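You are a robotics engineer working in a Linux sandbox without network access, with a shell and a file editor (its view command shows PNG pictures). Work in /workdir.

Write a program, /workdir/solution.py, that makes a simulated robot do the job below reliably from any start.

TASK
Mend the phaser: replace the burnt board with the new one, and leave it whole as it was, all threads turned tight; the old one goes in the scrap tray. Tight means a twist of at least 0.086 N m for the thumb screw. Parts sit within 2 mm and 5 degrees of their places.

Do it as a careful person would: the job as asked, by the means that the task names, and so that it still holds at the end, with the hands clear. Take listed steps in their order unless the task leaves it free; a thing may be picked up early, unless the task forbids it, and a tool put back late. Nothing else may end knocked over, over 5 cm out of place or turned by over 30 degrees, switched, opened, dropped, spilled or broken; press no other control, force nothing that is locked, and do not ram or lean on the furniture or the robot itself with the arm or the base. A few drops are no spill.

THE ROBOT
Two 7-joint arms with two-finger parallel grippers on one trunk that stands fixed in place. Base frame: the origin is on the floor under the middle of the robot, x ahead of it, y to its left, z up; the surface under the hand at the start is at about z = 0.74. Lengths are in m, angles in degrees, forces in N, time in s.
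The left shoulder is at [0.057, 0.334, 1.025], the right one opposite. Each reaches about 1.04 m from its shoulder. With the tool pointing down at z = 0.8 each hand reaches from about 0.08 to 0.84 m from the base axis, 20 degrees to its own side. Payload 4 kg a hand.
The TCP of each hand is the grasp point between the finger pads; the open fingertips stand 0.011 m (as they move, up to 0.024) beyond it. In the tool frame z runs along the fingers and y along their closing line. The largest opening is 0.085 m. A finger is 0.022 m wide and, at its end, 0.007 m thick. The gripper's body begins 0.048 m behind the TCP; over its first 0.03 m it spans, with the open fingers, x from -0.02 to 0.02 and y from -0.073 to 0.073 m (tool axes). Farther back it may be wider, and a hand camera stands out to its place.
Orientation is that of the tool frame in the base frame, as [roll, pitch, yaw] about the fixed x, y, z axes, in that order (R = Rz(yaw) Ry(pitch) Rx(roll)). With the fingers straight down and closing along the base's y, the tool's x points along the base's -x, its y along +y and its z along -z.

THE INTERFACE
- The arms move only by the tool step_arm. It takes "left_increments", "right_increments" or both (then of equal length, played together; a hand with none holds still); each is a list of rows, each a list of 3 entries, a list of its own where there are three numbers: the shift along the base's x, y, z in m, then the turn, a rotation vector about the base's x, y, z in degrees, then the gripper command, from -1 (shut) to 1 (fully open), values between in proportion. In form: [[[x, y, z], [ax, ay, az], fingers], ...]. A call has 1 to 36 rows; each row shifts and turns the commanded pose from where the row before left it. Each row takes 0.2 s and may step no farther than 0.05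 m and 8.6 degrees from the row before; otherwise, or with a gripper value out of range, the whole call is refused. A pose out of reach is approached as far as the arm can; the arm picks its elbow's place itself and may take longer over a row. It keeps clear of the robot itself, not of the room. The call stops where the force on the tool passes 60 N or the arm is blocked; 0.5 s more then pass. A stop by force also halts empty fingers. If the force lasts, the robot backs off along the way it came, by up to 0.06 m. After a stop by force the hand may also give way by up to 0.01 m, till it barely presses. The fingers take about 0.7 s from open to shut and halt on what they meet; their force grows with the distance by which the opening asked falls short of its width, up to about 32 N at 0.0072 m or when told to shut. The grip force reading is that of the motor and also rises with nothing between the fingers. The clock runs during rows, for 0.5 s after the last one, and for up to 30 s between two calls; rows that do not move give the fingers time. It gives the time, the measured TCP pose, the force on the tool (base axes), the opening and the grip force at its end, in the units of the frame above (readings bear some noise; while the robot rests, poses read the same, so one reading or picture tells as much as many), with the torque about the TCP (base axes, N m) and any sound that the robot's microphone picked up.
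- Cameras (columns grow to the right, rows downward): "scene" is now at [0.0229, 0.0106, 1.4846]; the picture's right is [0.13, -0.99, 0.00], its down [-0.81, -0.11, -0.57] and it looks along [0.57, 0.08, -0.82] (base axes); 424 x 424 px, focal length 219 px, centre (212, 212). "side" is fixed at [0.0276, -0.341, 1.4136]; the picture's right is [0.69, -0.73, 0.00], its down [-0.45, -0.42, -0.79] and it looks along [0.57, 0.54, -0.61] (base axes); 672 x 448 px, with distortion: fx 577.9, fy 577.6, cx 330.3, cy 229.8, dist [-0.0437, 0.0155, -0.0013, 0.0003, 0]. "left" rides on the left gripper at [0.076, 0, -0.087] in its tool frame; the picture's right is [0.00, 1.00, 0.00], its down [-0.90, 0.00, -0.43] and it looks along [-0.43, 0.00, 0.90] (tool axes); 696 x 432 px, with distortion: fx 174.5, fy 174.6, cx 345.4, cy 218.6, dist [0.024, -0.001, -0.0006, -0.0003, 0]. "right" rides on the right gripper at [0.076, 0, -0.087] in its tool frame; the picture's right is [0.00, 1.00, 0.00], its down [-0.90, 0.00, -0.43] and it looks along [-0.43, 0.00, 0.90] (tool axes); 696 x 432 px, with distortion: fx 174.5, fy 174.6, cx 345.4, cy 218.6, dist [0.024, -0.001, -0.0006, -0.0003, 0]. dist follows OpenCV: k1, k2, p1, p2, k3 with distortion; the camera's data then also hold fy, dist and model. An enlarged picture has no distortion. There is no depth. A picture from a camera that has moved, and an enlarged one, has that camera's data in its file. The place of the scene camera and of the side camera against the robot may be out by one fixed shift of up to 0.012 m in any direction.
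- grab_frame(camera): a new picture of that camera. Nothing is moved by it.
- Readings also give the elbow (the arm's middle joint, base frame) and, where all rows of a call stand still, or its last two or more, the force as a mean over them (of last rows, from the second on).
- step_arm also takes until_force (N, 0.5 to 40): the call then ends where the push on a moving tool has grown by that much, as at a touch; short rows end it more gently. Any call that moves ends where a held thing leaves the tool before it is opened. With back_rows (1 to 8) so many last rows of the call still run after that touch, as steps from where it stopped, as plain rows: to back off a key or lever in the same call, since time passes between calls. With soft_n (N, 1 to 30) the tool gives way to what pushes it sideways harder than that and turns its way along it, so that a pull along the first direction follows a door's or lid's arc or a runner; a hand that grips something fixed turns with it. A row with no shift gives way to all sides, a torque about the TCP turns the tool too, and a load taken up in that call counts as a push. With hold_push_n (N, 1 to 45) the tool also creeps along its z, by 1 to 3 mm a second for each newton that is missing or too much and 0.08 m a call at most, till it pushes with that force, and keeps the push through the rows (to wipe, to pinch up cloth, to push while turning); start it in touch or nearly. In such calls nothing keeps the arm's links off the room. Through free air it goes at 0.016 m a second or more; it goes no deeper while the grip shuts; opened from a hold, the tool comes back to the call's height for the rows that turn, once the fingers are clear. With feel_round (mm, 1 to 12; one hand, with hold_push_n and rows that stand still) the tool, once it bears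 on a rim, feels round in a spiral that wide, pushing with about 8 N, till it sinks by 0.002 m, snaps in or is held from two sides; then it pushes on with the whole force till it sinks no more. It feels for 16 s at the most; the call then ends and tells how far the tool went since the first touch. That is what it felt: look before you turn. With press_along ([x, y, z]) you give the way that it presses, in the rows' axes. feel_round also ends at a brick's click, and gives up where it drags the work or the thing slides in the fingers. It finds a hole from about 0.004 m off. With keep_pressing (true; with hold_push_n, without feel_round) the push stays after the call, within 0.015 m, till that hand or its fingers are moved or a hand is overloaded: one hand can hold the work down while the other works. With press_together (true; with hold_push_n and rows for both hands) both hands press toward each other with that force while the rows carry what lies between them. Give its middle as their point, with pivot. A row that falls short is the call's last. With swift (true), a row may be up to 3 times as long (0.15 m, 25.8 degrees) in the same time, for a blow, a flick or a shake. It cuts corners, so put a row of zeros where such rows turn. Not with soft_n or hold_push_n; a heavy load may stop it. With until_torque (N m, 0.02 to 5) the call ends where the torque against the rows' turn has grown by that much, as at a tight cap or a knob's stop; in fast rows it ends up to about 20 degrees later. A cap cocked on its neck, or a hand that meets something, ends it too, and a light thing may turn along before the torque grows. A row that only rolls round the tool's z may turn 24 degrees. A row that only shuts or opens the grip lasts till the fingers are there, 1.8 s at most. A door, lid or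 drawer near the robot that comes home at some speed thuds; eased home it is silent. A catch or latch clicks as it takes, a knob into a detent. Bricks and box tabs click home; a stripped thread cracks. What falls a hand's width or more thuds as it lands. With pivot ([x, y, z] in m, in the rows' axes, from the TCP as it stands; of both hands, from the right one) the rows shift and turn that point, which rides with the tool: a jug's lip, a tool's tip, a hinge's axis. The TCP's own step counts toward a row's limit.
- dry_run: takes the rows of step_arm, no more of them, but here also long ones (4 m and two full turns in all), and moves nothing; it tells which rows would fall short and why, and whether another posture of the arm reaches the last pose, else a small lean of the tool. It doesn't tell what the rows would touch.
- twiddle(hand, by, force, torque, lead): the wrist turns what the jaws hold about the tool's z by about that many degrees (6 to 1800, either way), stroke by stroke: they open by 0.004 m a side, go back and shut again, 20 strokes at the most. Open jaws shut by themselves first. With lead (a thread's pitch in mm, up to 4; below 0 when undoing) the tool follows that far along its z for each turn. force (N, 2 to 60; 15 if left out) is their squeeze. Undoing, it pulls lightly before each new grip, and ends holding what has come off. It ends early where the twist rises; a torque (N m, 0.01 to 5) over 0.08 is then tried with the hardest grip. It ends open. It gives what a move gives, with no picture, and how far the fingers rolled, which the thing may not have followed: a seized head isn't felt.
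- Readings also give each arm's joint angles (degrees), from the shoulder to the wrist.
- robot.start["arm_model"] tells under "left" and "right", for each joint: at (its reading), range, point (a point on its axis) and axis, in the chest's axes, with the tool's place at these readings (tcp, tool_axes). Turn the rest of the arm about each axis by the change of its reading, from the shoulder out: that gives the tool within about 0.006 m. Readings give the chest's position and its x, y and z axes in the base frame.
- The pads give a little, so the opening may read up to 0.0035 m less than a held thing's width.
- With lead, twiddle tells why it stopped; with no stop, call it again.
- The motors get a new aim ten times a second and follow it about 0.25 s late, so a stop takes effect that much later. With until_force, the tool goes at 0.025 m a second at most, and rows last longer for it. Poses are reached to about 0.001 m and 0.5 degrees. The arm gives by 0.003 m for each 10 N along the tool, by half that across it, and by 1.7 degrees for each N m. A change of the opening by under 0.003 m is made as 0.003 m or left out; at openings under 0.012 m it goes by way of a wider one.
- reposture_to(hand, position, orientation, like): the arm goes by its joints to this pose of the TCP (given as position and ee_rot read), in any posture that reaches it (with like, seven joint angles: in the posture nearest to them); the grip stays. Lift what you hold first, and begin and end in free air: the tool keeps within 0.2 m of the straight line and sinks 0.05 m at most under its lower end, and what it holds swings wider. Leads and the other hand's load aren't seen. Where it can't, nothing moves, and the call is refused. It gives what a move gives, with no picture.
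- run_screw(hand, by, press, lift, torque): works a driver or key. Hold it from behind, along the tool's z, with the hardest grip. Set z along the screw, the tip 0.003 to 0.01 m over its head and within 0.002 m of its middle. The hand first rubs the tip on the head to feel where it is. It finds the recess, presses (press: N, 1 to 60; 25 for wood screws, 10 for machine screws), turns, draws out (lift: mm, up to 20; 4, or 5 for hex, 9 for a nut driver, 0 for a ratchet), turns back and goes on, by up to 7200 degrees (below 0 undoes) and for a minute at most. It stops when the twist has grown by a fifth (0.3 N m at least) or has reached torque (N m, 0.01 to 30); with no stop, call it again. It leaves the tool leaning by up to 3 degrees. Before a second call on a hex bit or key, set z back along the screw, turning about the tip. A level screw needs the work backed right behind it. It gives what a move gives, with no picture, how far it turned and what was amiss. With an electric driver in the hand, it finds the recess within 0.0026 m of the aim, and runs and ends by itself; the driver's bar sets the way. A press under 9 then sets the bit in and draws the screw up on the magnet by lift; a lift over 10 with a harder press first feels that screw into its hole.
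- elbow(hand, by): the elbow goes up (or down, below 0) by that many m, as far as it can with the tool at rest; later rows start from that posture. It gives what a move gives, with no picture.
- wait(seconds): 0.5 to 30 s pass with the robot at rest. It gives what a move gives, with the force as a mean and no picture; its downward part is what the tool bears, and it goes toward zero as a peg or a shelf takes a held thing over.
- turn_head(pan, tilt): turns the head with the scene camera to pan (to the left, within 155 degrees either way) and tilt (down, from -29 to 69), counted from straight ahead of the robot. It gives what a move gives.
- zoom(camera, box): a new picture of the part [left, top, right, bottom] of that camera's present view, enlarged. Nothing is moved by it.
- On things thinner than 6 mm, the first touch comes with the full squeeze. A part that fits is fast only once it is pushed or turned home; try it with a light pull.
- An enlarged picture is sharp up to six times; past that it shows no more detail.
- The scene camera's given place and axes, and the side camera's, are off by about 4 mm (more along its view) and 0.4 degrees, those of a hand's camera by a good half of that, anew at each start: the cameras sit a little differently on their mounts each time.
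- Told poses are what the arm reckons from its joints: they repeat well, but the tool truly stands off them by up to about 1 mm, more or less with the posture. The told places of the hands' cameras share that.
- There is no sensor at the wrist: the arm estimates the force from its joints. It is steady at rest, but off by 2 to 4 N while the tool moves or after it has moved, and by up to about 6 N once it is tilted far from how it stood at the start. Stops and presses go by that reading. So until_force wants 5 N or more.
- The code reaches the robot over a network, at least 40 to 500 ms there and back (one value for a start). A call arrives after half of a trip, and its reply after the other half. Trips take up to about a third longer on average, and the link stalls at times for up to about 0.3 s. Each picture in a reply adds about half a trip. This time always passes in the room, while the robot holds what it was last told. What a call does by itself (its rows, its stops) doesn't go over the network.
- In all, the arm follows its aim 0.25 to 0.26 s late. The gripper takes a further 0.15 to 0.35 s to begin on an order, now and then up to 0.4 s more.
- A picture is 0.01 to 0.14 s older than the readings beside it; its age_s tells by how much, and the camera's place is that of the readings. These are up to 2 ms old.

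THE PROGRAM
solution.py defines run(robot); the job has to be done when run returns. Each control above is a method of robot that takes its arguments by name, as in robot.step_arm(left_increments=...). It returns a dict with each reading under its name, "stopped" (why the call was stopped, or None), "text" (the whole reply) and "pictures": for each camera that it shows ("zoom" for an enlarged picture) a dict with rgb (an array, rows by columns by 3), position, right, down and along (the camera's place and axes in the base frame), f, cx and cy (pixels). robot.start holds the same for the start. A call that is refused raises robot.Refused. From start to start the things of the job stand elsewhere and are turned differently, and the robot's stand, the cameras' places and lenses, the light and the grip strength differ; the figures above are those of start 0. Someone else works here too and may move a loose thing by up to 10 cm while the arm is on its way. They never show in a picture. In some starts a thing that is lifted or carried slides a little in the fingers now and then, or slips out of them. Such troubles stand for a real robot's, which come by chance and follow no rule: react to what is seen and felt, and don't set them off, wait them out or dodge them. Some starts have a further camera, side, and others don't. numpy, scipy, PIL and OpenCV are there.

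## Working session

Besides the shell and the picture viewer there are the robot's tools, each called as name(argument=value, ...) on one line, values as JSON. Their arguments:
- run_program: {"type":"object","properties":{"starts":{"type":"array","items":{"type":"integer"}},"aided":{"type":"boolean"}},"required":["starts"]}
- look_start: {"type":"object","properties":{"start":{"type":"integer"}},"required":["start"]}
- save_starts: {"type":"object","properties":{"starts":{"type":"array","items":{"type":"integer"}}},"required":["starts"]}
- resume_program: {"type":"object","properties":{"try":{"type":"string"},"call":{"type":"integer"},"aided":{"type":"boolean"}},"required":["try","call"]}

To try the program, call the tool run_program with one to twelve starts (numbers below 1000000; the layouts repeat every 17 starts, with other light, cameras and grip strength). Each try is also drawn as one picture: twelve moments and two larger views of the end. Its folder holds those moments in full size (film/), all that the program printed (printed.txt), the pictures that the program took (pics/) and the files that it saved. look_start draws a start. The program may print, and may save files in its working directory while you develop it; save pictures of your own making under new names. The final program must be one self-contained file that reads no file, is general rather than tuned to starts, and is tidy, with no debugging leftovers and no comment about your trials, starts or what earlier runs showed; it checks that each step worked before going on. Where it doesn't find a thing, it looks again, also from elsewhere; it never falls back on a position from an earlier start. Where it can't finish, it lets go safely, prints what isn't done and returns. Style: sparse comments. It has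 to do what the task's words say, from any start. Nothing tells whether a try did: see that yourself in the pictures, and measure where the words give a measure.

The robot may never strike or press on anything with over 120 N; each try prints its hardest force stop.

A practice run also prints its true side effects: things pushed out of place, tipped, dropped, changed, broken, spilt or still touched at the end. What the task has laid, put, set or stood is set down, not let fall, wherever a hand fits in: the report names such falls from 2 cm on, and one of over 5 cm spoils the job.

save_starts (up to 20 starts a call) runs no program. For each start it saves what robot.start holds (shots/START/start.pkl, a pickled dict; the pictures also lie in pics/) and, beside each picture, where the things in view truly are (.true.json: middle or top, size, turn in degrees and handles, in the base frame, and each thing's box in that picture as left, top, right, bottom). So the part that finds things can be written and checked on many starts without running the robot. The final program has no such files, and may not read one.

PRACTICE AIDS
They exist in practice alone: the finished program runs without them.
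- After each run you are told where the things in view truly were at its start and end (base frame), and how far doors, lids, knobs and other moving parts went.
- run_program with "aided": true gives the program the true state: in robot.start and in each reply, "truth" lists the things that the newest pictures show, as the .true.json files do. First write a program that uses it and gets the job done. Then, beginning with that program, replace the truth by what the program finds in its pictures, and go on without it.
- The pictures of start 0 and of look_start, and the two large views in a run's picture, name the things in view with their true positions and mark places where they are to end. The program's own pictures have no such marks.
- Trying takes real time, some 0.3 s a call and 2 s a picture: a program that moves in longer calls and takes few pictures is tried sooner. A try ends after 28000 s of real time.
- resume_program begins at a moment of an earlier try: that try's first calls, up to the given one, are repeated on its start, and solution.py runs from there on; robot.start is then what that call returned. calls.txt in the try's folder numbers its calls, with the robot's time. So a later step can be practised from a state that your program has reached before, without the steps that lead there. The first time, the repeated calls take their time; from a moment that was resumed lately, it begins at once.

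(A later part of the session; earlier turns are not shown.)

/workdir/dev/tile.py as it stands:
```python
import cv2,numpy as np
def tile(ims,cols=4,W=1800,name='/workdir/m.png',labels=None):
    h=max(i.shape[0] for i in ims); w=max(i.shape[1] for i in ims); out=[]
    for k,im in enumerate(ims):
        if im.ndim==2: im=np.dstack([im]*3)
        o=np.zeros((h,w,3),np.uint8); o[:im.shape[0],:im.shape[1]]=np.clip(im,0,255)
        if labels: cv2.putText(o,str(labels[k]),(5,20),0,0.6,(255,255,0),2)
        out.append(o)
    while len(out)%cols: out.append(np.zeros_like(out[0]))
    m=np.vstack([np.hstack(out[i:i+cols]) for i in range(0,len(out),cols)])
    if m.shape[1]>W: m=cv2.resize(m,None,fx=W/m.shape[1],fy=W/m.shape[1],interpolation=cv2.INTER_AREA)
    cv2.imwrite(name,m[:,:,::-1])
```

```bash
cd /workdir && cat src/d_job.py
```

```text
PACE, STROKE = 0.035, 270.0
SEARCH = [np.zeros(2)] + [turned(angle) @ [radius, 0] for radius in (0.001, 0.002) for angle in (0, 180, 90, 270)]
TORQUE, SEATED = 0.15, 0.001
GRIPPED_PUSH, BARE_PUSH, BRACING = 19, 30, (14, 19, 24)


class Job:
    def __init__(self, robot):
        self.robot = robot
        self.right, self.left = self.hands = Hand(robot, 'right'), Hand(robot, 'left')
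        self.pedal = None
        self.seen = {}

    # Moving about

    def other(self, hand):
        return self.left if hand is self.right else self.right

    def park(self, hand):
        if np.linalg.norm(hand.aim - hand.home) > 0.01:
            if hand.aim[2] < RIM + 0.04:
                hand.move(at(hand.aim, RIM + 0.04))
            hand.roll(0)
            hand.move(hand.home, 0, (0, 0), step=0.045)
        hand.untwist()

    def travel(self, hand, goal, yaw=None, lean=None, hang=0.0, radius=0.05):
        """Cross the table low, rising only over the pedal, and stop above a goal."""
        self.park(self.other(hand))
        start, yaw0, lean0 = hand.aim.copy(), hand.yaw, hand.lean
        yaw, lean = yaw0 if yaw is None else yaw, lean0 if lean is None else np.asarray(lean, float)
        count = int(np.ceil(max(np.linalg.norm(goal - start) / PACE, (abs(yaw - yaw0) + np.linalg.norm(lean - lean0)) / 8, 1)))
        t = np.linspace(0, 1, count + 1)[:, None]
        path = start + t * (goal - start)
        local = np.abs((path[:, :2] - self.pedal.xy) @ turned(self.pedal.yaw)) - [0.05, 0.08]
        floor = hang + np.where(np.linalg.norm(np.maximum(local, 0), axis=1) < radius, RIM + 0.022, TABLE + 0.04)
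        gaps = np.linalg.norm(path[:, None, :2] - path[None, :, :2], axis=-1)
        path[:, 2] = np.maximum(path[:, 2], (floor - np.maximum(gaps - PACE, 0)).max(1))
        rows = hand.rows(path[0], step=0.01) if path[0, 2] > start[2] + 0.001 else []
        for point, share in zip(path[1:], t[1:, 0]):
            rows += hand.rows(point, yaw0 + share * (yaw - yaw0), lean0 + share * (lean - lean0), step=0.045, turn=8.4)
        hand.go(rows)

    def hover(self, hand, point, yaw=0.0):
        if abs(yaw - hand.yaw) > 40:
            hand.move(at(hand.aim, max(hand.aim[2], TABLE + 0.06)))
            hand.roll(yaw)
        self.travel(hand, point, yaw, hand.lean_for(point))

    def nearer(self, *points):
        """The hand that reaches all of these points with the least lean."""
        return min(self.hands, key=lambda hand: max(np.linalg.norm(hand.lean_for(point)) for point in points))

    # Looking

    def overview(self, point=(0.55, 0.0), half=0.42):
        """An enlarged picture from the head, with both arms out of its way."""
        for hand in self.hands:
            self.park(hand)
        self.robot.turn_head(pan=bearing(point), tilt=50)
        wide = View(self.robot.grab_frame(camera='scene')['pictures']['scene'])
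        return View(self.robot.zoom(camera='scene', box=wide.box(at(point, TABLE), half))['pictures']['zoom'])

    def find(self, thing, guess, within=0.45):
        """Search from the head, then with it turned, then from the hands."""
        def views():
            yield self.overview()
            yield self.overview(guess.xy, 0.25)
            for side in (1, -1):
                yield self.overview((0.55, 0.25 * side), 0.3)
            for hand in self.hands:
                hand.move([0.45, 0.12 * hand.sign, 1.03])
                yield hand.look(at(guess.xy, TABLE), 0.4)
                self.park(hand)

        for view in views():
            pose = spot(view, thing, guess, within)
            if pose and (self.pedal is None or pose.xy[0] < self.pedal.xy[0] + 0.19):
                self.seen[thing.name] = pose
                return pose
        raise Stuck(f"the {thing.name} can't be found")

    def locate(self, hand, thing, guess=None):
        """Hover over a thing and measure it, following it if it has been moved."""
        guess = guess or self.seen[thing.name]
        for attempt in range(6):
            aside = turned(120 * attempt) @ [-0.025, 0] * (attempt > 1)
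            self.hover(hand, at(guess.xy + aside, guess.z + 0.07))
            view = hand.look(guess.point(), thing.half)
            pose = measure(view, thing, guess)
            if pose and thing is NEW_BOARD:
                pose = long_end(view, pose)
            if pose and apart(pose.xy, guess.xy) < 0.02:
                self.seen[thing.name] = pose
                return pose
            guess = pose or spot(hand.look(), thing, guess, 0.14) or self.find(thing, guess)
        raise Stuck(f"the {thing.name} can't be made out")

    def both_sides(self, hand, pose, half, attempt):
        """Two views of a place from opposite sides."""
        hand.grip(0.085)
        self.hover(hand, at(pose.xy, PLATE_ON + 0.075 + 0.008 * attempt))
        views = []
        for yaw in (hand.sign * (180 - 10 * attempt), 0):
            hand.roll(yaw)
            views.append(hand.look(pose.point(), half))
        return views

    def sight(self, hand, thing):
        """The rough pose of a thing that may lie askew and at any height."""
        guess = self.seen[thing.name]
        for attempt in range(4):
            pose = triangulate(self.both_sides(hand, guess._replace(z=TABLE + 0.03), 0.16, attempt), thing, guess)
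            if pose and apart(pose.xy, guess.xy) < 0.03:
                self.seen[thing.name] = pose
                return pose
            guess = pose or self.find(thing, guess._replace(z=thing.down))
        raise Stuck(f"the {thing.name} can't be made out")

    def calibrate(self, hand):
        """Learn from the closed pedal where the hand's camera and fingertips truly are."""
        guess = self.pedal._replace(z=PLATE_ON)
        for attempt in range(4):
            views = self.both_sides(hand, guess, 0.085, attempt)
            poses, shares = zip(*(fit(view, CLOSED, spot(view, PEDAL, guess, 0.04) or guess, 0.003, 2, 0.008) for view in views))
            if min(shares) > 0.4 and abs(poses[0].z - poses[1].z) < 0.004:
                hand.camera_shift += camera_error(views, CLOSED, poses, PLATE_ON)
                pedal = self.locate(hand, PEDAL, guess)
                hand.height_error = np.clip(self.probe(hand, pedal.point(z=BY_PAD.top)), -0.0025, 0.0025)
                return pedal._replace(z=RIM)
        raise Stuck("the pedal can't be made out")

    def probe(self, hand, point, push=0):
        """Feel for a point with the shut fingers, and push on it if asked; tells how far above it they were stopped."""
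        hand.grip(0)
        self.hover(hand, point + 0.012 * UP)
        if hand.touch(point[2] - 0.006) and push:
            hand.press(push, point[2] - 0.004)
            hand.ease()
        height = hand.pos[2] - 0.008 * np.sin(np.radians(np.linalg.norm(hand.lean))) - point[2]
        hand.move(hand.aim + 0.012 * UP)
        return height - hand.height_error

    def see_case(self, hand):
        """Measure the open pedal from above."""
        for attempt in range(3):
            self.hover(hand, self.pedal.point(0.012 * attempt, SOCKETS_AT / 2, 0.07))
            view = hand.look(self.pedal.point(), 0.08)
            pose, share = fit(view, CASE, self.pedal, 0.004, 3, 0.003)
            if share > 0.45:
                view.position[2] += RIM - pose.z
                self.pedal = pose._replace(z=RIM)
                return view
        raise Stuck("the open pedal can't be made out")

    def free_spot(self, hands, radius):
        """The bare piece of table nearest to the pedal that these hands reach."""
        plan = Plan(self.overview(), self.pedal.xy, 0.45, TABLE, 0.004)
        distance = np.linalg.norm(plan.grid[..., :2] - self.pedal.xy, axis=-1)
        before = plan.grid[..., 0] < self.pedal.xy[0]
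        colour = np.dstack([plan.warm / 0.09, plan.yellow / 0.09, plan.light / 0.45])
        table = np.median(colour[plan.seen & before & (distance > 0.1) & (distance < 0.2)], axis=0)
        bare = plan.seen & (np.abs(colour - table).max(-1) < 1) & (np.abs(plan.light - cv2.medianBlur(plan.light, 5)) < 0.15)
        room = cv2.distanceTransform(np.pad(bare, 1).astype(np.uint8), cv2.DIST_L2, 5)[1:-1, 1:-1] * plan.cell
        fits = before & (room > radius + 0.025)
        for point in plan.grid[fits][np.argsort(distance[fits])]:
            if point[0] > 0.3 and all(hand.reaches(point + 0.1 * UP) for hand in hands):
                return point[:2]
        raise Stuck('there is no free place on the table')

    # Handling

    def pick(self, hand, thing, pose, yaw, lean):
        """Grip a thing that has just been measured; tells whether it is held."""
        grasp, loose = thing.grasp, pose.z == thing.down
        hand.grip(grasp.opening)
        hand.roll(yaw)
        hand.move(pose.point(z=grasp.grip + 0.022), yaw, lean)
        hand.touch(pose.z + grasp.grip, 8, 0.004)
        low = hand.pos[2] < pose.z + grasp.grip + 0.004
        if low and (not loose or measure_near(hand.look(pose.point(), thing.half), thing, pose)):
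            hand.settle(pose.point(z=grasp.grip))
            if hand.clasp(thing, pose):
                return True
        hand.move(pose.point(z=grasp.grip + 0.03))
        return False

    def pick_for(self, hand, thing, seat):
        """Pick a thing off the table in such a way that this hand can also seat it; tells whether it is held."""
        pose, ways = self.locate(hand, thing), []
        for flip, angle in product((0, 180), np.arange(-12, 12.1, 0.5)):
            start, end = hand.yaw_for(pose.yaw + flip), hand.yaw_for(seat.yaw + flip)
            if None not in (start, end):
                first, last = angle * turned(start)[:, 1], angle * turned(end)[:, 1]
                if hand.reaches(pose.point(z=0.05), first) and hand.reaches(at(seat.xy, RIM + 0.036), last):
                    ways.append((abs(angle) + abs(start) / 400 + abs(end) / 200, start, first))
        if ways:
            return self.pick(hand, thing, pose, *min(ways, key=lambda way: way[0])[1:])
        return self.lay_out(thing)

    def lay_out(self, thing):
        """Move a thing that lies askew or awkwardly far off to a free place on the table."""
        place = self.free_spot(self.hands, thing.grasp.radius)
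        in_case = thing is not PLATE and apart(self.seen[thing.name].xy, self.pedal.xy) < 0.03
        hand = self.right if in_case else self.nearer(self.seen[thing.name].point(z=0.05))
        pose = self.sight(hand, thing)
        lean = hand.lean_for(pose.point(z=0.03), turned(pose.yaw)[:, 1] if thing is PLATE else None)
        yaw = pose.yaw if thing is PLATE else self.pedal.yaw if in_case or not lean.any() else bearing(lean) - 90
        hand.grip(thing.grasp.opening + 0.008)
        self.hover(hand, at(pose.xy, RIM + 0.05), hand.yaw_for(yaw, 180))
        hand.move(pose.point(z=thing.grasp.top + 0.015), lean=lean)
        hand.touch(TABLE + 0.004)
        hand.move(hand.aim + 0.002 * UP)
        if hand.clasp(thing, pose._replace(z=hand.pos[2] - thing.grasp.grip)):
            if in_case and hand.pos[2] < RIM:
                self.unplug()
            self.set_down(hand, Pose(place, thing.down, pose.yaw), 0.025)
        return False

    def carry(self, hand, pose, above):
        grasp = hand.held.thing.grasp
        goal, yaw, lean = hand.grip_for(pose)
        self.travel(hand, goal + above * UP, yaw, lean, grasp.grip + grasp.hang, grasp.radius)
        if hand.aim[2] > goal[2] + above + 0.002:
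            hand.move(goal + above * UP, step=0.01)

    def carry_to(self, hand, holder, y, z, above):
        """Carry the held thing over a place in the block or the tray, following that if it has been moved."""
        for attempt in range(6):
            guess = self.seen[holder.name]
            self.carry(hand, guess.moved(0, y, z)._replace(yaw=0), above + 0.01 * attempt)
            pose = measure(hand.look(guess.point(), holder.half), holder, guess)
            self.seen[holder.name] = pose or spot(hand.look(), holder, guess, 0.14) or self.find(holder, guess)
            if pose and apart(pose.xy, guess.xy) < 0.02:
                return pose.moved(0, y, z)._replace(yaw=0)
        raise Stuck(f"the {holder.name} can't be made out")

    def check_grip(self, hand):
        """See where the held thing sits in the fingers now; tells whether it could be seen."""
        thing = hand.held.thing
        pose = measure_near(hand.look(hand.carried().point(), thing.half), thing, hand.carried())
        if pose:
            hand.hold(thing, pose)
        return pose is not None

    def insert(self, hand, pose, depth, slack):
        """Lower the held part into its seat, trying round about if it catches; tells whether it got there."""
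        goal, yaw, lean = hand.grip_for(pose)
        hand.move(goal + (depth + 0.004) * UP, yaw, lean, step=0.01)
        for offset in SEARCH:
            hand.settle(goal + at(offset, depth + 0.002))
            if not hand.touch(goal[2] - 0.008):
                break
            if hand.pos[2] < goal[2] + slack:
                return True
            hand.move(at(hand.aim, goal[2] + depth + 0.003))
        return False

    def plug_in(self, hand, seat):
        """Ease the held board's plugs into the sockets' mouths and push; tells whether they went in."""
        goal, yaw, lean = hand.grip_for(seat)
        hand.move(goal + 0.012 * UP, yaw, lean, step=0.01)
        for offset in SEARCH[:5]:
            hand.settle(goal + at(offset, 0.009))
            hand.move(goal + at(offset, 0.0035), step=0.001)
            hand.wiggle()
            hand.press(GRIPPED_PUSH, goal[2] + 0.002)
            hand.ease()
            if hand.pos[2] < goal[2] + 0.003:
                return True
            hand.move(goal + at(offset, 0.01), step=0.003)
        return False

    def release(self, hand, thing):
        hand.grip(thing.grasp.opening)
        hand.move(hand.aim + 0.025 * UP)

    def set_down(self, hand, pose, above=0.012):
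        """Carry the held thing to a place and let go of it where it stands."""
        thing = hand.held.thing
        self.carry(hand, pose, above)
        hand.touch(hand.grip_for(pose)[0][2] - 0.008)
        self.seen[thing.name] = hand.carried()._replace(z=pose.z)
        self.release(hand, thing)

    def put_back(self, hand):
        """Lay the held thing down where it came from, so that it can be taken afresh."""
        self.set_down(hand, self.seen[hand.held.thing.name])
        return False

    def drag(self, hand, pose):
        """Draw a thing a little away from the jig with the fingertips, to make room round it."""
        hand.grip(0)
        hand.move(pose.point(z=0.012))
        hand.touch(pose.z - 0.006)
        hand.move(hand.aim + at(turned(bearing(pose.xy - self.pedal.xy)) @ [0.03, 0], -0.001), step=0.005)
        hand.move(hand.aim + 0.03 * UP)
        return False

    def turn_over(self, thing, underside):
        """Lift an upturned thing by its edges, and let the other hand take it by its handle and set it down."""
        giver = self.nearer(self.find(underside, self.seen[thing.name]._replace(z=underside.down), 0.35).point(z=0.05))
        taker, meeting = self.other(giver), at(self.free_spot(self.hands, thing.grasp.radius), TABLE + 0.15)
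        giver.grip(0.085)
        pose = self.locate(giver, underside)
        yaw = giver.yaw_for(pose.yaw + 90, 180)
        if not self.pick(giver, underside, pose, yaw, giver.lean_for(pose.point(z=0.02), turned(yaw)[:, 1])):
            return self.drag(giver, pose)
        self.carry(giver, Pose(meeting[:2], underside.down, pose.yaw), 0.03)
        giver.move(meeting, 90 * giver.sign, (-90 * giver.sign, 0))
        face = meeting + [0, giver.sign * EDGE_GRIP, 0]
        taker.grip(thing.grasp.opening)
        taker.move(face + [0, taker.sign * 0.06, 0], 0, (-90 * taker.sign, 0))
        taker.move(face + [0, taker.sign * thing.grasp.grip, 0], step=0.008)
        keeper = taker if taker.clasp(thing, Pose(face[:2], face[2], 0)) else giver
        idle = self.other(keeper)
        idle.grip(0.075)
        idle.move(idle.aim + [0, idle.sign * 0.1, 0])
        keeper.move(lean=(0, 0))
        self.set_down(keeper, Pose(meeting[:2], keeper.held.thing.down, 180), 0.025)
        return False

    def retrieve(self, thing, underside):
        """Look for a thing that has slipped out of the fingers; tells whether it lies flat on the table."""
        hand = self.nearer(self.seen[thing.name].point(z=0.05))
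        try:
            pose = self.sight(hand, thing)
        except Stuck:
            return self.turn_over(thing, underside)
        if pose.z < thing.down + 0.008 and apart(pose.xy, self.seen[TRAY.name].xy) > 0.05:
            with suppress(Stuck):
                return self.locate(hand, thing, pose._replace(z=thing.down))
        return self.lay_out(thing)

    def patiently(self, step, *arguments):
        """Repeat a step, which looks afresh each time, until it reports success."""
        for _ in range(8):
            try:
                if step(*arguments):
                    return
            except Lost as lost:
                thing, self.seen[thing.name] = lost.args
                if thing is not SCREW:
                    self.patiently(self.retrieve, *SIDES[thing.name])
            for hand in self.hands:
                self.park(hand)
        raise Stuck('it failed time and again')

    # The screws

    def screw_hand(self, side):
        return self.nearer(self.pedal.point(0, side * SCREW_AT, 0.025))

    def see_head(self, hand, guess, lean):
        """Measure a standing screw from just above it, or give None."""
        hand.grip(BY_HEAD.opening)
        hand.roll(0)
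        for ahead, above in ((0, 0.036), (0.008, 0.04), (0.004, 0.05)):
            self.travel(hand, guess.point(ahead, 0, above), 0, lean)
            screw = measure_head(hand.look(guess.point(z=0.012), 0.04), guess)
            if screw:
                return screw
        return None

    def strokes(self, hand, count, way):
        """Spin a loose screw, clockwise from above if way is 1, following its thread."""
        ends = sorted((0, hand.sign * STROKE), reverse=way > 0)
        for _ in range(count):
            rows = hand.grip_row(BY_HEAD.opening) + hand.roll_rows(ends[0]) + [hand.row()] + hand.grip_row(0)
            hand.go(rows + hand.roll_rows(ends[1], -way * PITCH * STROKE / 360))

    def undo_screw(self, side):
        hand, seat = self.screw_hand(side), self.pedal.moved(0, side * SCREW_AT)._replace(z=PLATE_ON)
        lean = hand.lean_for(seat.point(z=0.02))
        screw = self.see_head(hand, seat, lean)
        if not screw or not self.pick(hand, SCREW, screw, 0, lean):
            return False
        hand.held = None
        self.strokes(hand, 8, -1)
        if not any('come off' in hand.twiddle(by=-720, lead=-PITCH * 1000) for _ in range(4)):
            raise Stuck("a thumb screw doesn't come out")
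        hand.grip(0)
        freed = Pose(hand.pos[:2], hand.pos[2] - BY_HEAD.grip, hand.yaw)
        hand.hold(SCREW, measure_head(hand.look(freed.point(), SCREW.half), freed) or freed)
        hand.move(hand.aim + 0.012 * UP, step=0.004)
        hand.roll(0)
        self.park_screw(hand, side)
        return True

    def park_screw(self, hand, side):
        """Stand the held screw in its hole in the block."""
        for _ in range(3):
            hole = self.carry_to(hand, BLOCK, side * PARKED_AT, 0, 0.045)
            self.check_grip(hand)
            if self.insert(hand, hole, SHANK, SHANK / 2):
                return self.release(hand, SCREW)
        raise Stuck("a thumb screw doesn't go into the block")

    def start_screw(self, hand, side):
        """Take a screw from the block and stand it on its thread; gives the hole's pose, or None."""
        seat = self.pedal.moved(0, side * SCREW_AT)._replace(z=PLATE_ON, yaw=0)
        lean = hand.lean_for(seat.point(z=0.023))
        screw = self.see_head(hand, self.locate(hand, BLOCK).moved(0, side * PARKED_AT)._replace(yaw=0), lean)
        if not screw or not self.pick(hand, SCREW, screw, 0, lean):
            return None
        self.carry(hand, seat, 0.03)
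        hole, share = fit(hand.look(seat.point(z=0.015), 0.04), HOLE, seat, 0.003, 0)
        hole = hole if share > 0.5 else seat
        if self.check_grip(hand) and self.insert(hand, hole.moved(z=THREAD), SHANK - THREAD, 0.0023):
            return hole
        return self.park_screw(hand, side)

    def tighten(self, hand, hole):
        """Turn a screw until its twist has halted the fingers at once twice running, since one stop may be noise."""
        halts = 0
        for _ in range(9):
            reached = 'torque asked' in hand.twiddle(by=720, lead=PITCH * 1000, torque=TORQUE)
            halts = halts + 1 if reached and abs(hand.reply['fingers rolled']) < 12 else 0
            if halts == 2:
                return
            hand.grip(BY_HEAD.opening)
            hand.settle(hole.point(z=BY_HEAD.grip))
        raise Stuck("a thumb screw doesn't tighten")

    def fit_screw(self, side):
        hand = self.screw_hand(side)
        hole = self.start_screw(hand, side)
        if not hole:
            return False
        hand.grip(BY_HEAD.opening)
        hand.move(lean=hand.lean_for(hole.point(z=0.02)))
        hand.settle(hole.point(z=THREAD + BY_HEAD.grip))
        self.strokes(hand, 7, 1)
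        self.tighten(hand, hole)
        self.release(hand, SCREW)
        if self.probe(hand, hole.point(z=HEAD_TOP)) < SEATED:
            return True
        self.patiently(self.undo_screw, side)
        return False

    # The plate

    def take_plate_off(self):
        if PLATE.name in self.seen:
            return True
        hand = self.nearer(self.pedal.point(z=0.04))
        place = Pose(self.free_spot([hand], BY_PAD.radius), PLATE_DOWN, self.pedal.yaw)
        hand.grip(0.085)
        plate = self.locate(hand, PEDAL)
        if not self.pick(hand, PLATE, plate, plate.yaw, hand.lean_for(plate.point(z=0.026), turned(plate.yaw)[:, 1])):
            return False
        self.set_down(hand, place)
        return True

    def put_plate_on(self):
        hand = self.nearer(self.seen[PLATE.name].point(z=0.05), self.pedal.point(z=0.04))
        hand.grip(0.085)
        self.see_case(hand)
        seat = self.pedal._replace(z=PLATE_ON)
        if not self.pick_for(hand, PLATE, seat):
            return False
        self.carry(hand, seat, 0.012)
        if not (self.check_grip(hand) and self.insert(hand, seat, 0.0025, 0.0012)):
            return self.put_back(hand)
        self.release(hand, PLATE)
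        height = self.probe(hand, seat.point(z=BY_PAD.top))
        hand.grip(0.085)
        plate = self.locate(hand, PEDAL, seat)
        if height < SEATED and apart(plate.xy, seat.xy) < 0.004 and abs(plate.yaw - seat.yaw) < 3:
            self.pedal = plate._replace(z=RIM)
            return True
        del self.seen[PLATE.name]
        self.patiently(self.take_plate_off)
        return False

    # The boards

    def brace(self):
        """Take the pedal's end by its walls with the left hand, coming in low."""
        hand, grip = self.left, self.pedal.point(0, 0.03, -0.009)
        hand.opening = 0.085
        hand.move(self.pedal.point(0, 0.12, 0.06), self.pedal.yaw + 90, -60 * turned(self.pedal.yaw)[:, 0], step=0.04)
        hand.move(grip, step=0.015)
        hand.grip(0)
        return abs(hand.width - 0.058) < 0.006

    def unbrace(self):
        hand = self.left
        hand.ease()
        hand.grip(0.085)
        hand.sync()
        hand.move(self.pedal.point(0, 0.12, 0.06))
        hand.move(hand.home, 0, (0, 0), step=0.045)

    def unplug(self):
        """Pull out the board that the right hand grips, while the left one holds the pedal down in its jig."""
        hand, start = self.right, self.right.aim.copy()
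        try:
            if not self.brace():
                raise Stuck("the pedal can't be held down")
            for force in BRACING:
                self.left.press(force, RIM - 0.013)
                hand.move(start + 0.016 * UP, step=0.002)
                popped = 'heard: pop' in hand.reply['text']
                case, share = fit(hand.look(self.pedal.point(), 0.08), CASE, self.pedal, 0.004, 3, 0.003)
                if popped or (share > 0.45 and apart(case.xy, self.pedal.xy) < 0.003 and case.z < RIM + 0.004):
                    return
                hand.move(start, step=0.002)
        finally:
            self.unbrace()
        raise Stuck("a board doesn't come out of its sockets")

    def pull_burnt_board(self, hand):
        view = self.see_case(hand)
        seats = [self.pedal.moved(0, way * SOCKETS_AT, BOARD_IN - RIM) for way in (1, -1)]
        board = max(seats, key=lambda seat: fit(view, BOARD, seat, 0.001, 0)[1])
        if self.pick(hand, BURNT_BOARD, board, board.yaw, hand.lean_for(board.point(z=0.05), turned(board.yaw)[:, 1])):
            self.unplug()

    def scrap_burnt_board(self):
        hand = self.right
        hand.grip(0.085)
        if BURNT_BOARD.name in self.seen:
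            self.pick_for(hand, BURNT_BOARD, self.pedal)
        else:
            self.pull_burnt_board(hand)
        if not hand.held:
            return False
        place = self.carry_to(hand, TRAY, 0, BY_CAP.hang, 0.04)
        self.set_down(hand, place)
        hand.grip(0.085)
        if not spot(hand.look(place.point(), 0.08), SCRAP, place, 0.05):
            raise Lost(BURNT_BOARD, place)
        return True

    def see_sockets(self, hand):
        """The pose that a board takes in the empty sockets, with y toward the long one."""
        view = self.see_case(hand)
        for case in (self.pedal, self.pedal._replace(yaw=self.pedal.yaw + 180)):
            if fit(view, SOCKETS, case, 0.001, 0)[1] > 0.45:
                return case.moved(0, SOCKETS_AT, BOARD_IN - RIM)
        return None

    def fit_new_board(self):
        hand = self.nearer(self.seen[NEW_BOARD.name].point(z=0.05), self.pedal.point(z=0.036))
        hand.grip(0.05)
        seat = self.see_sockets(hand)
        if not seat or not self.pick_for(hand, NEW_BOARD, seat):
            return False
        self.carry(hand, seat, 0.035)
        if not (self.check_grip(hand) and self.plug_in(hand, seat)):
            return self.put_back(hand)
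        self.release(hand, NEW_BOARD)
        cap = seat.point(z=BY_CAP.top)
        hand = min((hand, *self.hands), key=lambda hand: np.linalg.norm(hand.lean_for(cap + 0.012 * UP)))
        for _ in range(2):
            self.probe(hand, cap, BARE_PUSH)
            if self.probe(hand, cap) < SEATED:
                return True
        raise Lost(NEW_BOARD, seat)

    # The whole job

    def look_round(self):
        for hand in self.hands:
            hand.untwist()
        self.pedal = self.find(PEDAL._replace(spot=spot_pedals), Pose(np.array([0.4, 0.0]), PLATE_ON, 0))._replace(z=RIM)
        view = self.overview()
        for thing in (BLOCK, TRAY, NEW_BOARD):
            guess = self.pedal._replace(z=thing.down)
            self.seen[thing.name] = spot(view, thing, guess, 0.45) or self.find(thing, guess)
        for hand in (self.left, self.right):
            self.pedal = self.calibrate(hand)
        return True

    def steps(self):
        return [('finding the parts', self.look_round),
                ('undoing the right screw', self.undo_screw, -1),
                ('undoing the left screw', self.undo_screw, 1),
                ('taking the plate off', self.take_plate_off),
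                ('scrapping the burnt board', self.scrap_burnt_board),
                ('fitting the new board', self.fit_new_board),
                ('putting the plate on', self.put_plate_on),
                ('tightening the left screw', self.fit_screw, 1),
                ('tightening the right screw', self.fit_screw, -1)]

    def withdraw(self):
        """Set down whatever is held, and take both hands clear."""
        for hand in self.hands:
            with suppress(Stuck, Lost, self.robot.Refused):
                if hand.held:
                    hand.touch(TABLE)
            with suppress(Stuck, self.robot.Refused):
                hand.grip(min(hand.width + 0.012, 0.085))
                self.park(hand)


def run(robot):
    job = Job(robot)
    steps = job.steps()
    try:
        while steps:
            job.patiently(*steps[0][1:])
            del steps[0]
    except Exception as trouble:
        print(f'Stopped: {trouble}. Not done: {", ".join(step[0] for step in steps)}.')
    job.withdraw()
```

```bash
cd /workdir && cat src/c_hand.py
```

```text
Held = namedtuple('Held', 'thing offset yaw')


class Hand:
    """One arm. Its positions are those of the point between the fingertips."""

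    def __init__(self, robot, side):
        self.robot, self.side = robot, side
        self.sign = 1 if side == 'left' else -1
        self.shoulder = np.array([0.06, 0.335 * self.sign, 1.025])
        self.home = np.array([0.36, 0.36 * self.sign, 1.03])
        self.camera_shift, self.height_error = np.zeros(3), 0.0
        self.held = None
        self.read(robot.wait(seconds=0.5))
        self.opening = self.width
        self.sync()
        self.wide = View(robot.grab_frame(camera=side)['pictures'][side])
        self.camera_axes = self.rot.inv().apply(self.wide.axes)
        self.camera_offset = self.pos + self.rot.apply(CAMERA) - self.wide.position

    def read(self, reply):
        self.reply = reply
        self.rot = Rot.from_euler('xyz', reply[self.side + '_ee_rot'], degrees=True)
        self.pos = reply[self.side + '_position'] + TIP * self.rot.apply(UP)
        self.width, self.force = reply[self.side + '_width'], np.array(reply[self.side + '_wrist_force'])
        return reply

    def sync(self):
        """Take the measured pose for the commanded one."""
        self.aim, self.aim_rot = self.pos.copy(), self.rot
        along = self.rot.apply(UP)
        tilt = np.cross(-UP, along)[:2]
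        self.lean = tilt * np.degrees(np.arctan2(np.linalg.norm(tilt), -along[2])) / max(np.linalg.norm(tilt), 1e-9)
        upright = Rot.from_rotvec([*-self.lean, 0], degrees=True) * self.rot * DOWN.inv()
        about = self.sign * (140 - self.reply[self.side + '_joint angles'][6])
        self.yaw = about + wrap(upright.as_rotvec(degrees=True)[2] - about)

    def yaw_for(self, yaw, period=360.0):
        """The smallest equivalent of a yaw that the wrist can roll to, or None."""
        options = [y for y in wrap(yaw, period) + period * np.arange(-2, 3) if -15 <= y * self.sign <= 280]
        return min(options, key=abs, default=None)

    def reaches(self, point, lean=(0, 0)):
        return np.linalg.norm(point - WRIST * attitude(0, lean).apply(UP) - self.shoulder) <= REACH

    def lean_for(self, point, axis=None):
        """The least lean, about a given level axis or the best one, that brings a point within reach."""
        away = (point - self.shoulder)[:2]
        best = np.array([away[1], -away[0]]) / np.linalg.norm(away)
        axis = best if axis is None else axis * np.copysign(1, axis @ best)
        return next((angle * axis for angle in np.arange(0, 45, 0.25) if self.reaches(point, angle * axis)), 45 * axis)

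    def row(self, point=None, rot=None):
        """The row that takes the commanded pose there."""
        point, rot = self.aim if point is None else point, self.aim_rot if rot is None else rot
        turn = np.round((rot * self.aim_rot.inv()).as_rotvec(degrees=True), 1)
        rot = Rot.from_rotvec(turn, degrees=True) * self.aim_rot
        swing = TIP * (rot.apply(UP) - self.aim_rot.apply(UP))
        shift = np.round(point - self.aim - swing, 4)
        self.aim, self.aim_rot = self.aim + shift + swing, rot
        return [shift.tolist(), turn.tolist(), float(np.clip(self.opening / 0.0425 - 1, -1, 1))]

    def rows(self, point=None, yaw=None, lean=None, step=0.03, turn=8.0):
        start, yaw0, lean0 = self.aim.copy(), self.yaw, self.lean
        point = start if point is None else np.asarray(point, float)
        self.yaw = yaw0 if yaw is None else yaw
        self.lean = lean0 if lean is None else np.asarray(lean, float)
        angle = abs(self.yaw - yaw0) + np.linalg.norm(self.lean - lean0)
        count = max(1, int(np.ceil(max(np.linalg.norm(point - start) / step, angle / turn))))
        return [self.row(start + t * (point - start), attitude(yaw0 + t * (self.yaw - yaw0), lean0 + t * (self.lean - lean0)))
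                for t in np.arange(1, count + 1) / count]

    def roll_rows(self, yaw, rise=0.0):
        """Quick rows that only roll about the tool's z."""
        count = max(1, int(np.ceil(abs(yaw - self.yaw) / 23.5)))
        turn, self.yaw = Rot.from_euler('z', (self.yaw - yaw) / count, degrees=True), yaw
        return [self.row(point, self.aim_rot * turn) for point in np.linspace(self.aim, self.aim + rise * UP, count + 1)[1:]]

    def grip_row(self, opening):
        self.opening = opening
        return [self.row()]

    def play(self, rows, **options):
        """Run rows; tells whether they were stopped."""
        for first in range(0, len(rows), 36):
            stopped = self.read(self.robot.step_arm(**{self.side + '_increments': rows[first:first + 36]}, **options))['stopped']
            if stopped or 'out of reach' in self.reply['text']:
                self.sync()
            if self.held and (self.width < 0.008 or f'({self.side} hand): the held thing left' in (stopped or '')):
                lost, self.held = Lost(self.held.thing, self.carried()), None
                raise lost
            if stopped:
                return True
        return False

    def go(self, rows):
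        """Run rows to their end. An empty hand may be halted as it lifts off something, and then goes on."""
        goal = self.aim.copy(), self.yaw, self.lean
        if self.play(rows + [self.row()]):
            if 'left the tool' not in self.reply['stopped']:
                raise Stuck(f'the {self.side} arm was stopped ({self.reply["stopped"]})')
            self.move(*goal, step=0.01)

    def move(self, point=None, yaw=None, lean=None, step=0.03):
        self.go(self.rows(point, yaw, lean, step))

    def untwist(self):
        """If the arm has wound itself toward its joints' ends, take it home by its joints."""
        if np.abs(self.reply[self.side + '_joint angles'] - POSTURE).max() > 100:
            with suppress(self.robot.Refused):
                self.read(self.robot.reposture_to(hand=self.side, position=(self.home + TIP * UP).tolist(),
                                                  orientation=[180, 0, 180], like=POSTURE.tolist()))
                self.sync()

    def roll(self, yaw):
        if abs(yaw - self.yaw) > 1:
            self.go(self.roll_rows(yaw))

    def grip(self, opening):
        if opening > 0:
            self.held = None
        self.play(self.grip_row(opening))

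    def settle(self, point):
        """Go to a point and trim off what the arm misses it by."""
        self.move(point, step=0.01)
        for _ in range(3):
            if apart(self.pos, point) < 0.0003:
                break
            self.aim[:2] += 0.7 * (self.pos - self.aim)[:2]
            self.move(point)

    def touch(self, z, force=6, step=0.002):
        """Go down to a height; tells whether something was met first. One stop may be noise, so it takes two."""
        met = all(self.play(self.rows(at(self.aim, z), step=step), until_force=force) for _ in range(2))
        if self.pos[2] > self.aim[2] + 0.0012:
            met = True
            self.move(at(self.aim, self.pos[2]))
        return met

    def press(self, force, floor):
        """Bear down with a force, or till a floor is reached. The bending arm also pushes sideways:
        give way to that, and steer against any skid."""
        start = self.pos.copy()
        for _ in range(15):
            if self.force[2] > force or self.pos[2] < floor:
                break
            self.move(self.aim + at(0.0005 * self.force + 0.6 * (start - self.pos), -0.003))

    def ease(self):
        self.move(self.pos, step=0.005)

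    def wiggle(self, radius=0.002):
        """Circle out from the commanded place and back."""
        middle = self.aim.copy()
        radii = radius * np.interp(range(24), (-1, 9, 17, 23), (0, 1, 1, 0))
        self.go([self.row(middle + at(turned(45 * k) @ [r, 0], 0)) for k, r in enumerate(radii)])

    def twiddle(self, **options):
        self.read(self.robot.twiddle(hand=self.side, **options))
        self.sync()
        return self.reply['stopped'] or ''

    def hold(self, thing, pose):
        """Note where a gripped thing sits in the fingers."""
        self.held = Held(thing, self.rot.inv().apply(pose.point() - self.pos), pose.yaw - self.yaw)

    def clasp(self, thing, pose):
        """Shut the fingers on a thing; tells whether they found its width, and opens them again if not."""
        self.grip(0)
        if abs(self.width - thing.grasp.width) < 0.003:
            self.hold(thing, pose)
        else:
            self.grip(thing.grasp.opening)
        return self.held is not None

    def carried(self):
        point = self.pos + self.rot.apply(self.held.offset)
        return Pose(point[:2], point[2], self.yaw + self.held.yaw)

    def grip_for(self, pose):
        """The fingertips' place, yaw and lean that bring the held thing to a pose, as level as it is now."""
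        yaw = self.yaw_for(pose.yaw - self.held.yaw)
        yaw = self.yaw + wrap(pose.yaw - self.held.yaw - self.yaw) if yaw is None else yaw
        lean = turned(yaw - self.yaw) @ self.lean
        return pose.point() - attitude(yaw, lean).apply(self.held.offset), yaw, lean

    def look(self, point=None, half=None):
        """A picture from the hand's camera, enlarged round a point if one is given."""
        if point is None:
            picture = self.robot.grab_frame(camera=self.side)['pictures'][self.side]
        else:
            self.wide.position, self.wide.axes = self.pos + self.rot.apply(CAMERA), self.rot.apply(self.camera_axes)
            picture = self.robot.zoom(camera=self.side, box=self.wide.box(point, half))['pictures']['zoom']
        return View(picture, self.camera_offset + self.rot.apply(self.camera_shift), (self.pos - TIP * self.rot.apply(UP), self.rot, self.width))
```

```bash
cd /workdir && ls runs/073_start118; sed -n 60,76p runs/073_start118/calls.txt | cut -c1-400; grep -n "#6[4-9]\|#7[0-3]" runs/073_start118/printed.txt | cut -c1-330
```

```text
calls.txt
film
film.png
log.txt
pics
pics.pkl
printed.txt
saved.pkl
solution.py
v000.png
v001.png
v002.png
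v003.png
v004.png
v005.png
v006.png
v007.png
v008.png
v009.png
v010.png
v011.png
v012.png
v013.png
v014.png
v015.png
v016.png
v017.png
v018.png
v019.png
v020.png
v021.png
v022.png
v023.png
v024.png
v025.png
v026.png
v027.png
v028.png
v029.png
v030.png
v031.png
v032.png
60 169.9 s twiddle
61 170.7 s step_arm
62 170.9 s zoom
63 172.7 s step_arm
64 174.3 s step_arm
65 176.4 s step_arm
66 176.5 s zoom
67 177.0 s zoom
68 178.8 s step_arm
69 179.9 s step_arm
70 180.9 s step_arm
71 182.1 s step_arm
72 183.6 s step_arm
73 186.6 s step_arm
74 187.9 s step_arm
75 191.2 s step_arm
76 191.4 s zoom
```

```bash
cd /workdir && sed -n 1,400p runs/073_start118/log.txt | grep -n "#5[0-9] \|#6[0-9] \|#7[0-3] " | cut -c1-330; python dev/show.py 073_start118 9 10 11 >/dev/null; ls runs/073_start118/film
```

```text
59:   69 #50    settled [0.7 1.1 0. ] lean [ 0. -0.] yaw 0.0 J [1, 60, -60, 78, 52, 71, 116]
60:   70 #51   -> True
61:   70 #51   strokes  R 8 -1
62:  170 #60   * r {'hand': 'right', 'by': -720, 'lead': -0.7} [551.5 -63.4 822.9] [-180.0, -0.2, -129.7] F [-1.2, 2.2, -1.3] w 0.0167 fingers rolled: -230.0 | strokes: 2 | stopped: it has come off its thread and is still held
63:  171 #62   head v9 <550.9 -63.9 820.7 y50.3> from <551.3 -63.5 820.7 y50.3>
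64:  174 #64   park_screw  R -1
65:  174 #64    carry_to  R screw block -0.022 0 0.045
66:  176 #66     spot v10 screw block <502.3 -183.2 758.0 y0.0> 0.04 -> <504.1 -179.9 758.0 y0.0>
67:  176 #66     fit v10 280 <505.1 -180.5 757.9 y-0.1> q0.88 from <505.1 -180.4 758.0 y0.0>
68:  176 #66    -> <505.1 -202.5 758.0 y0.0>
69:  176 #66    check_grip  R
70:  176 #67     head v11 <502.1 -204.7 803.2 y0.0> from <502.3 -204.9 803.2 y0.0>
71:  176 #67    -> True
72:  176 #67    insert  R <505.1 -202.5 758.0 y0.0> 0.009 0.0045
73:  182 #71     * r {} [ 506.4 -203.2  771.4] [-179.9, -0.4, -180.0] F [0.4, 1.6, 0.2] w 0.0 stopped in row 2 (right hand): the held thing left the tool; the commanded pose is now the measured one
74:  182 #71     LOST in insert (thumb screw <505.7 -203.0 769.1 y0.0>)
75:  182 #71    LOST in park_screw (thumb screw <505.7 -203.0 769.1 y0.0>)
76:  182 #71   LOST in undo_screw (thumb screw <505.7 -203.0 769.1 y0.0>)
77:  187 #73  home r [-83, 10, -86, 104, 10, 75, 175]
78:  187 #73  undo_screw  -1
79:  187 #73   see_head  R <550.3 -63.0 811.5 y-0.1> [0.0000 -0.0000]
00_0s.png
01_11s.png
02_24s.png
03_44s.png
04_61s.png
05_80s.png
06_110s.png
07_130s.png
08_170s.png
09_201s.png
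10_224s.png
11_259s.png
```

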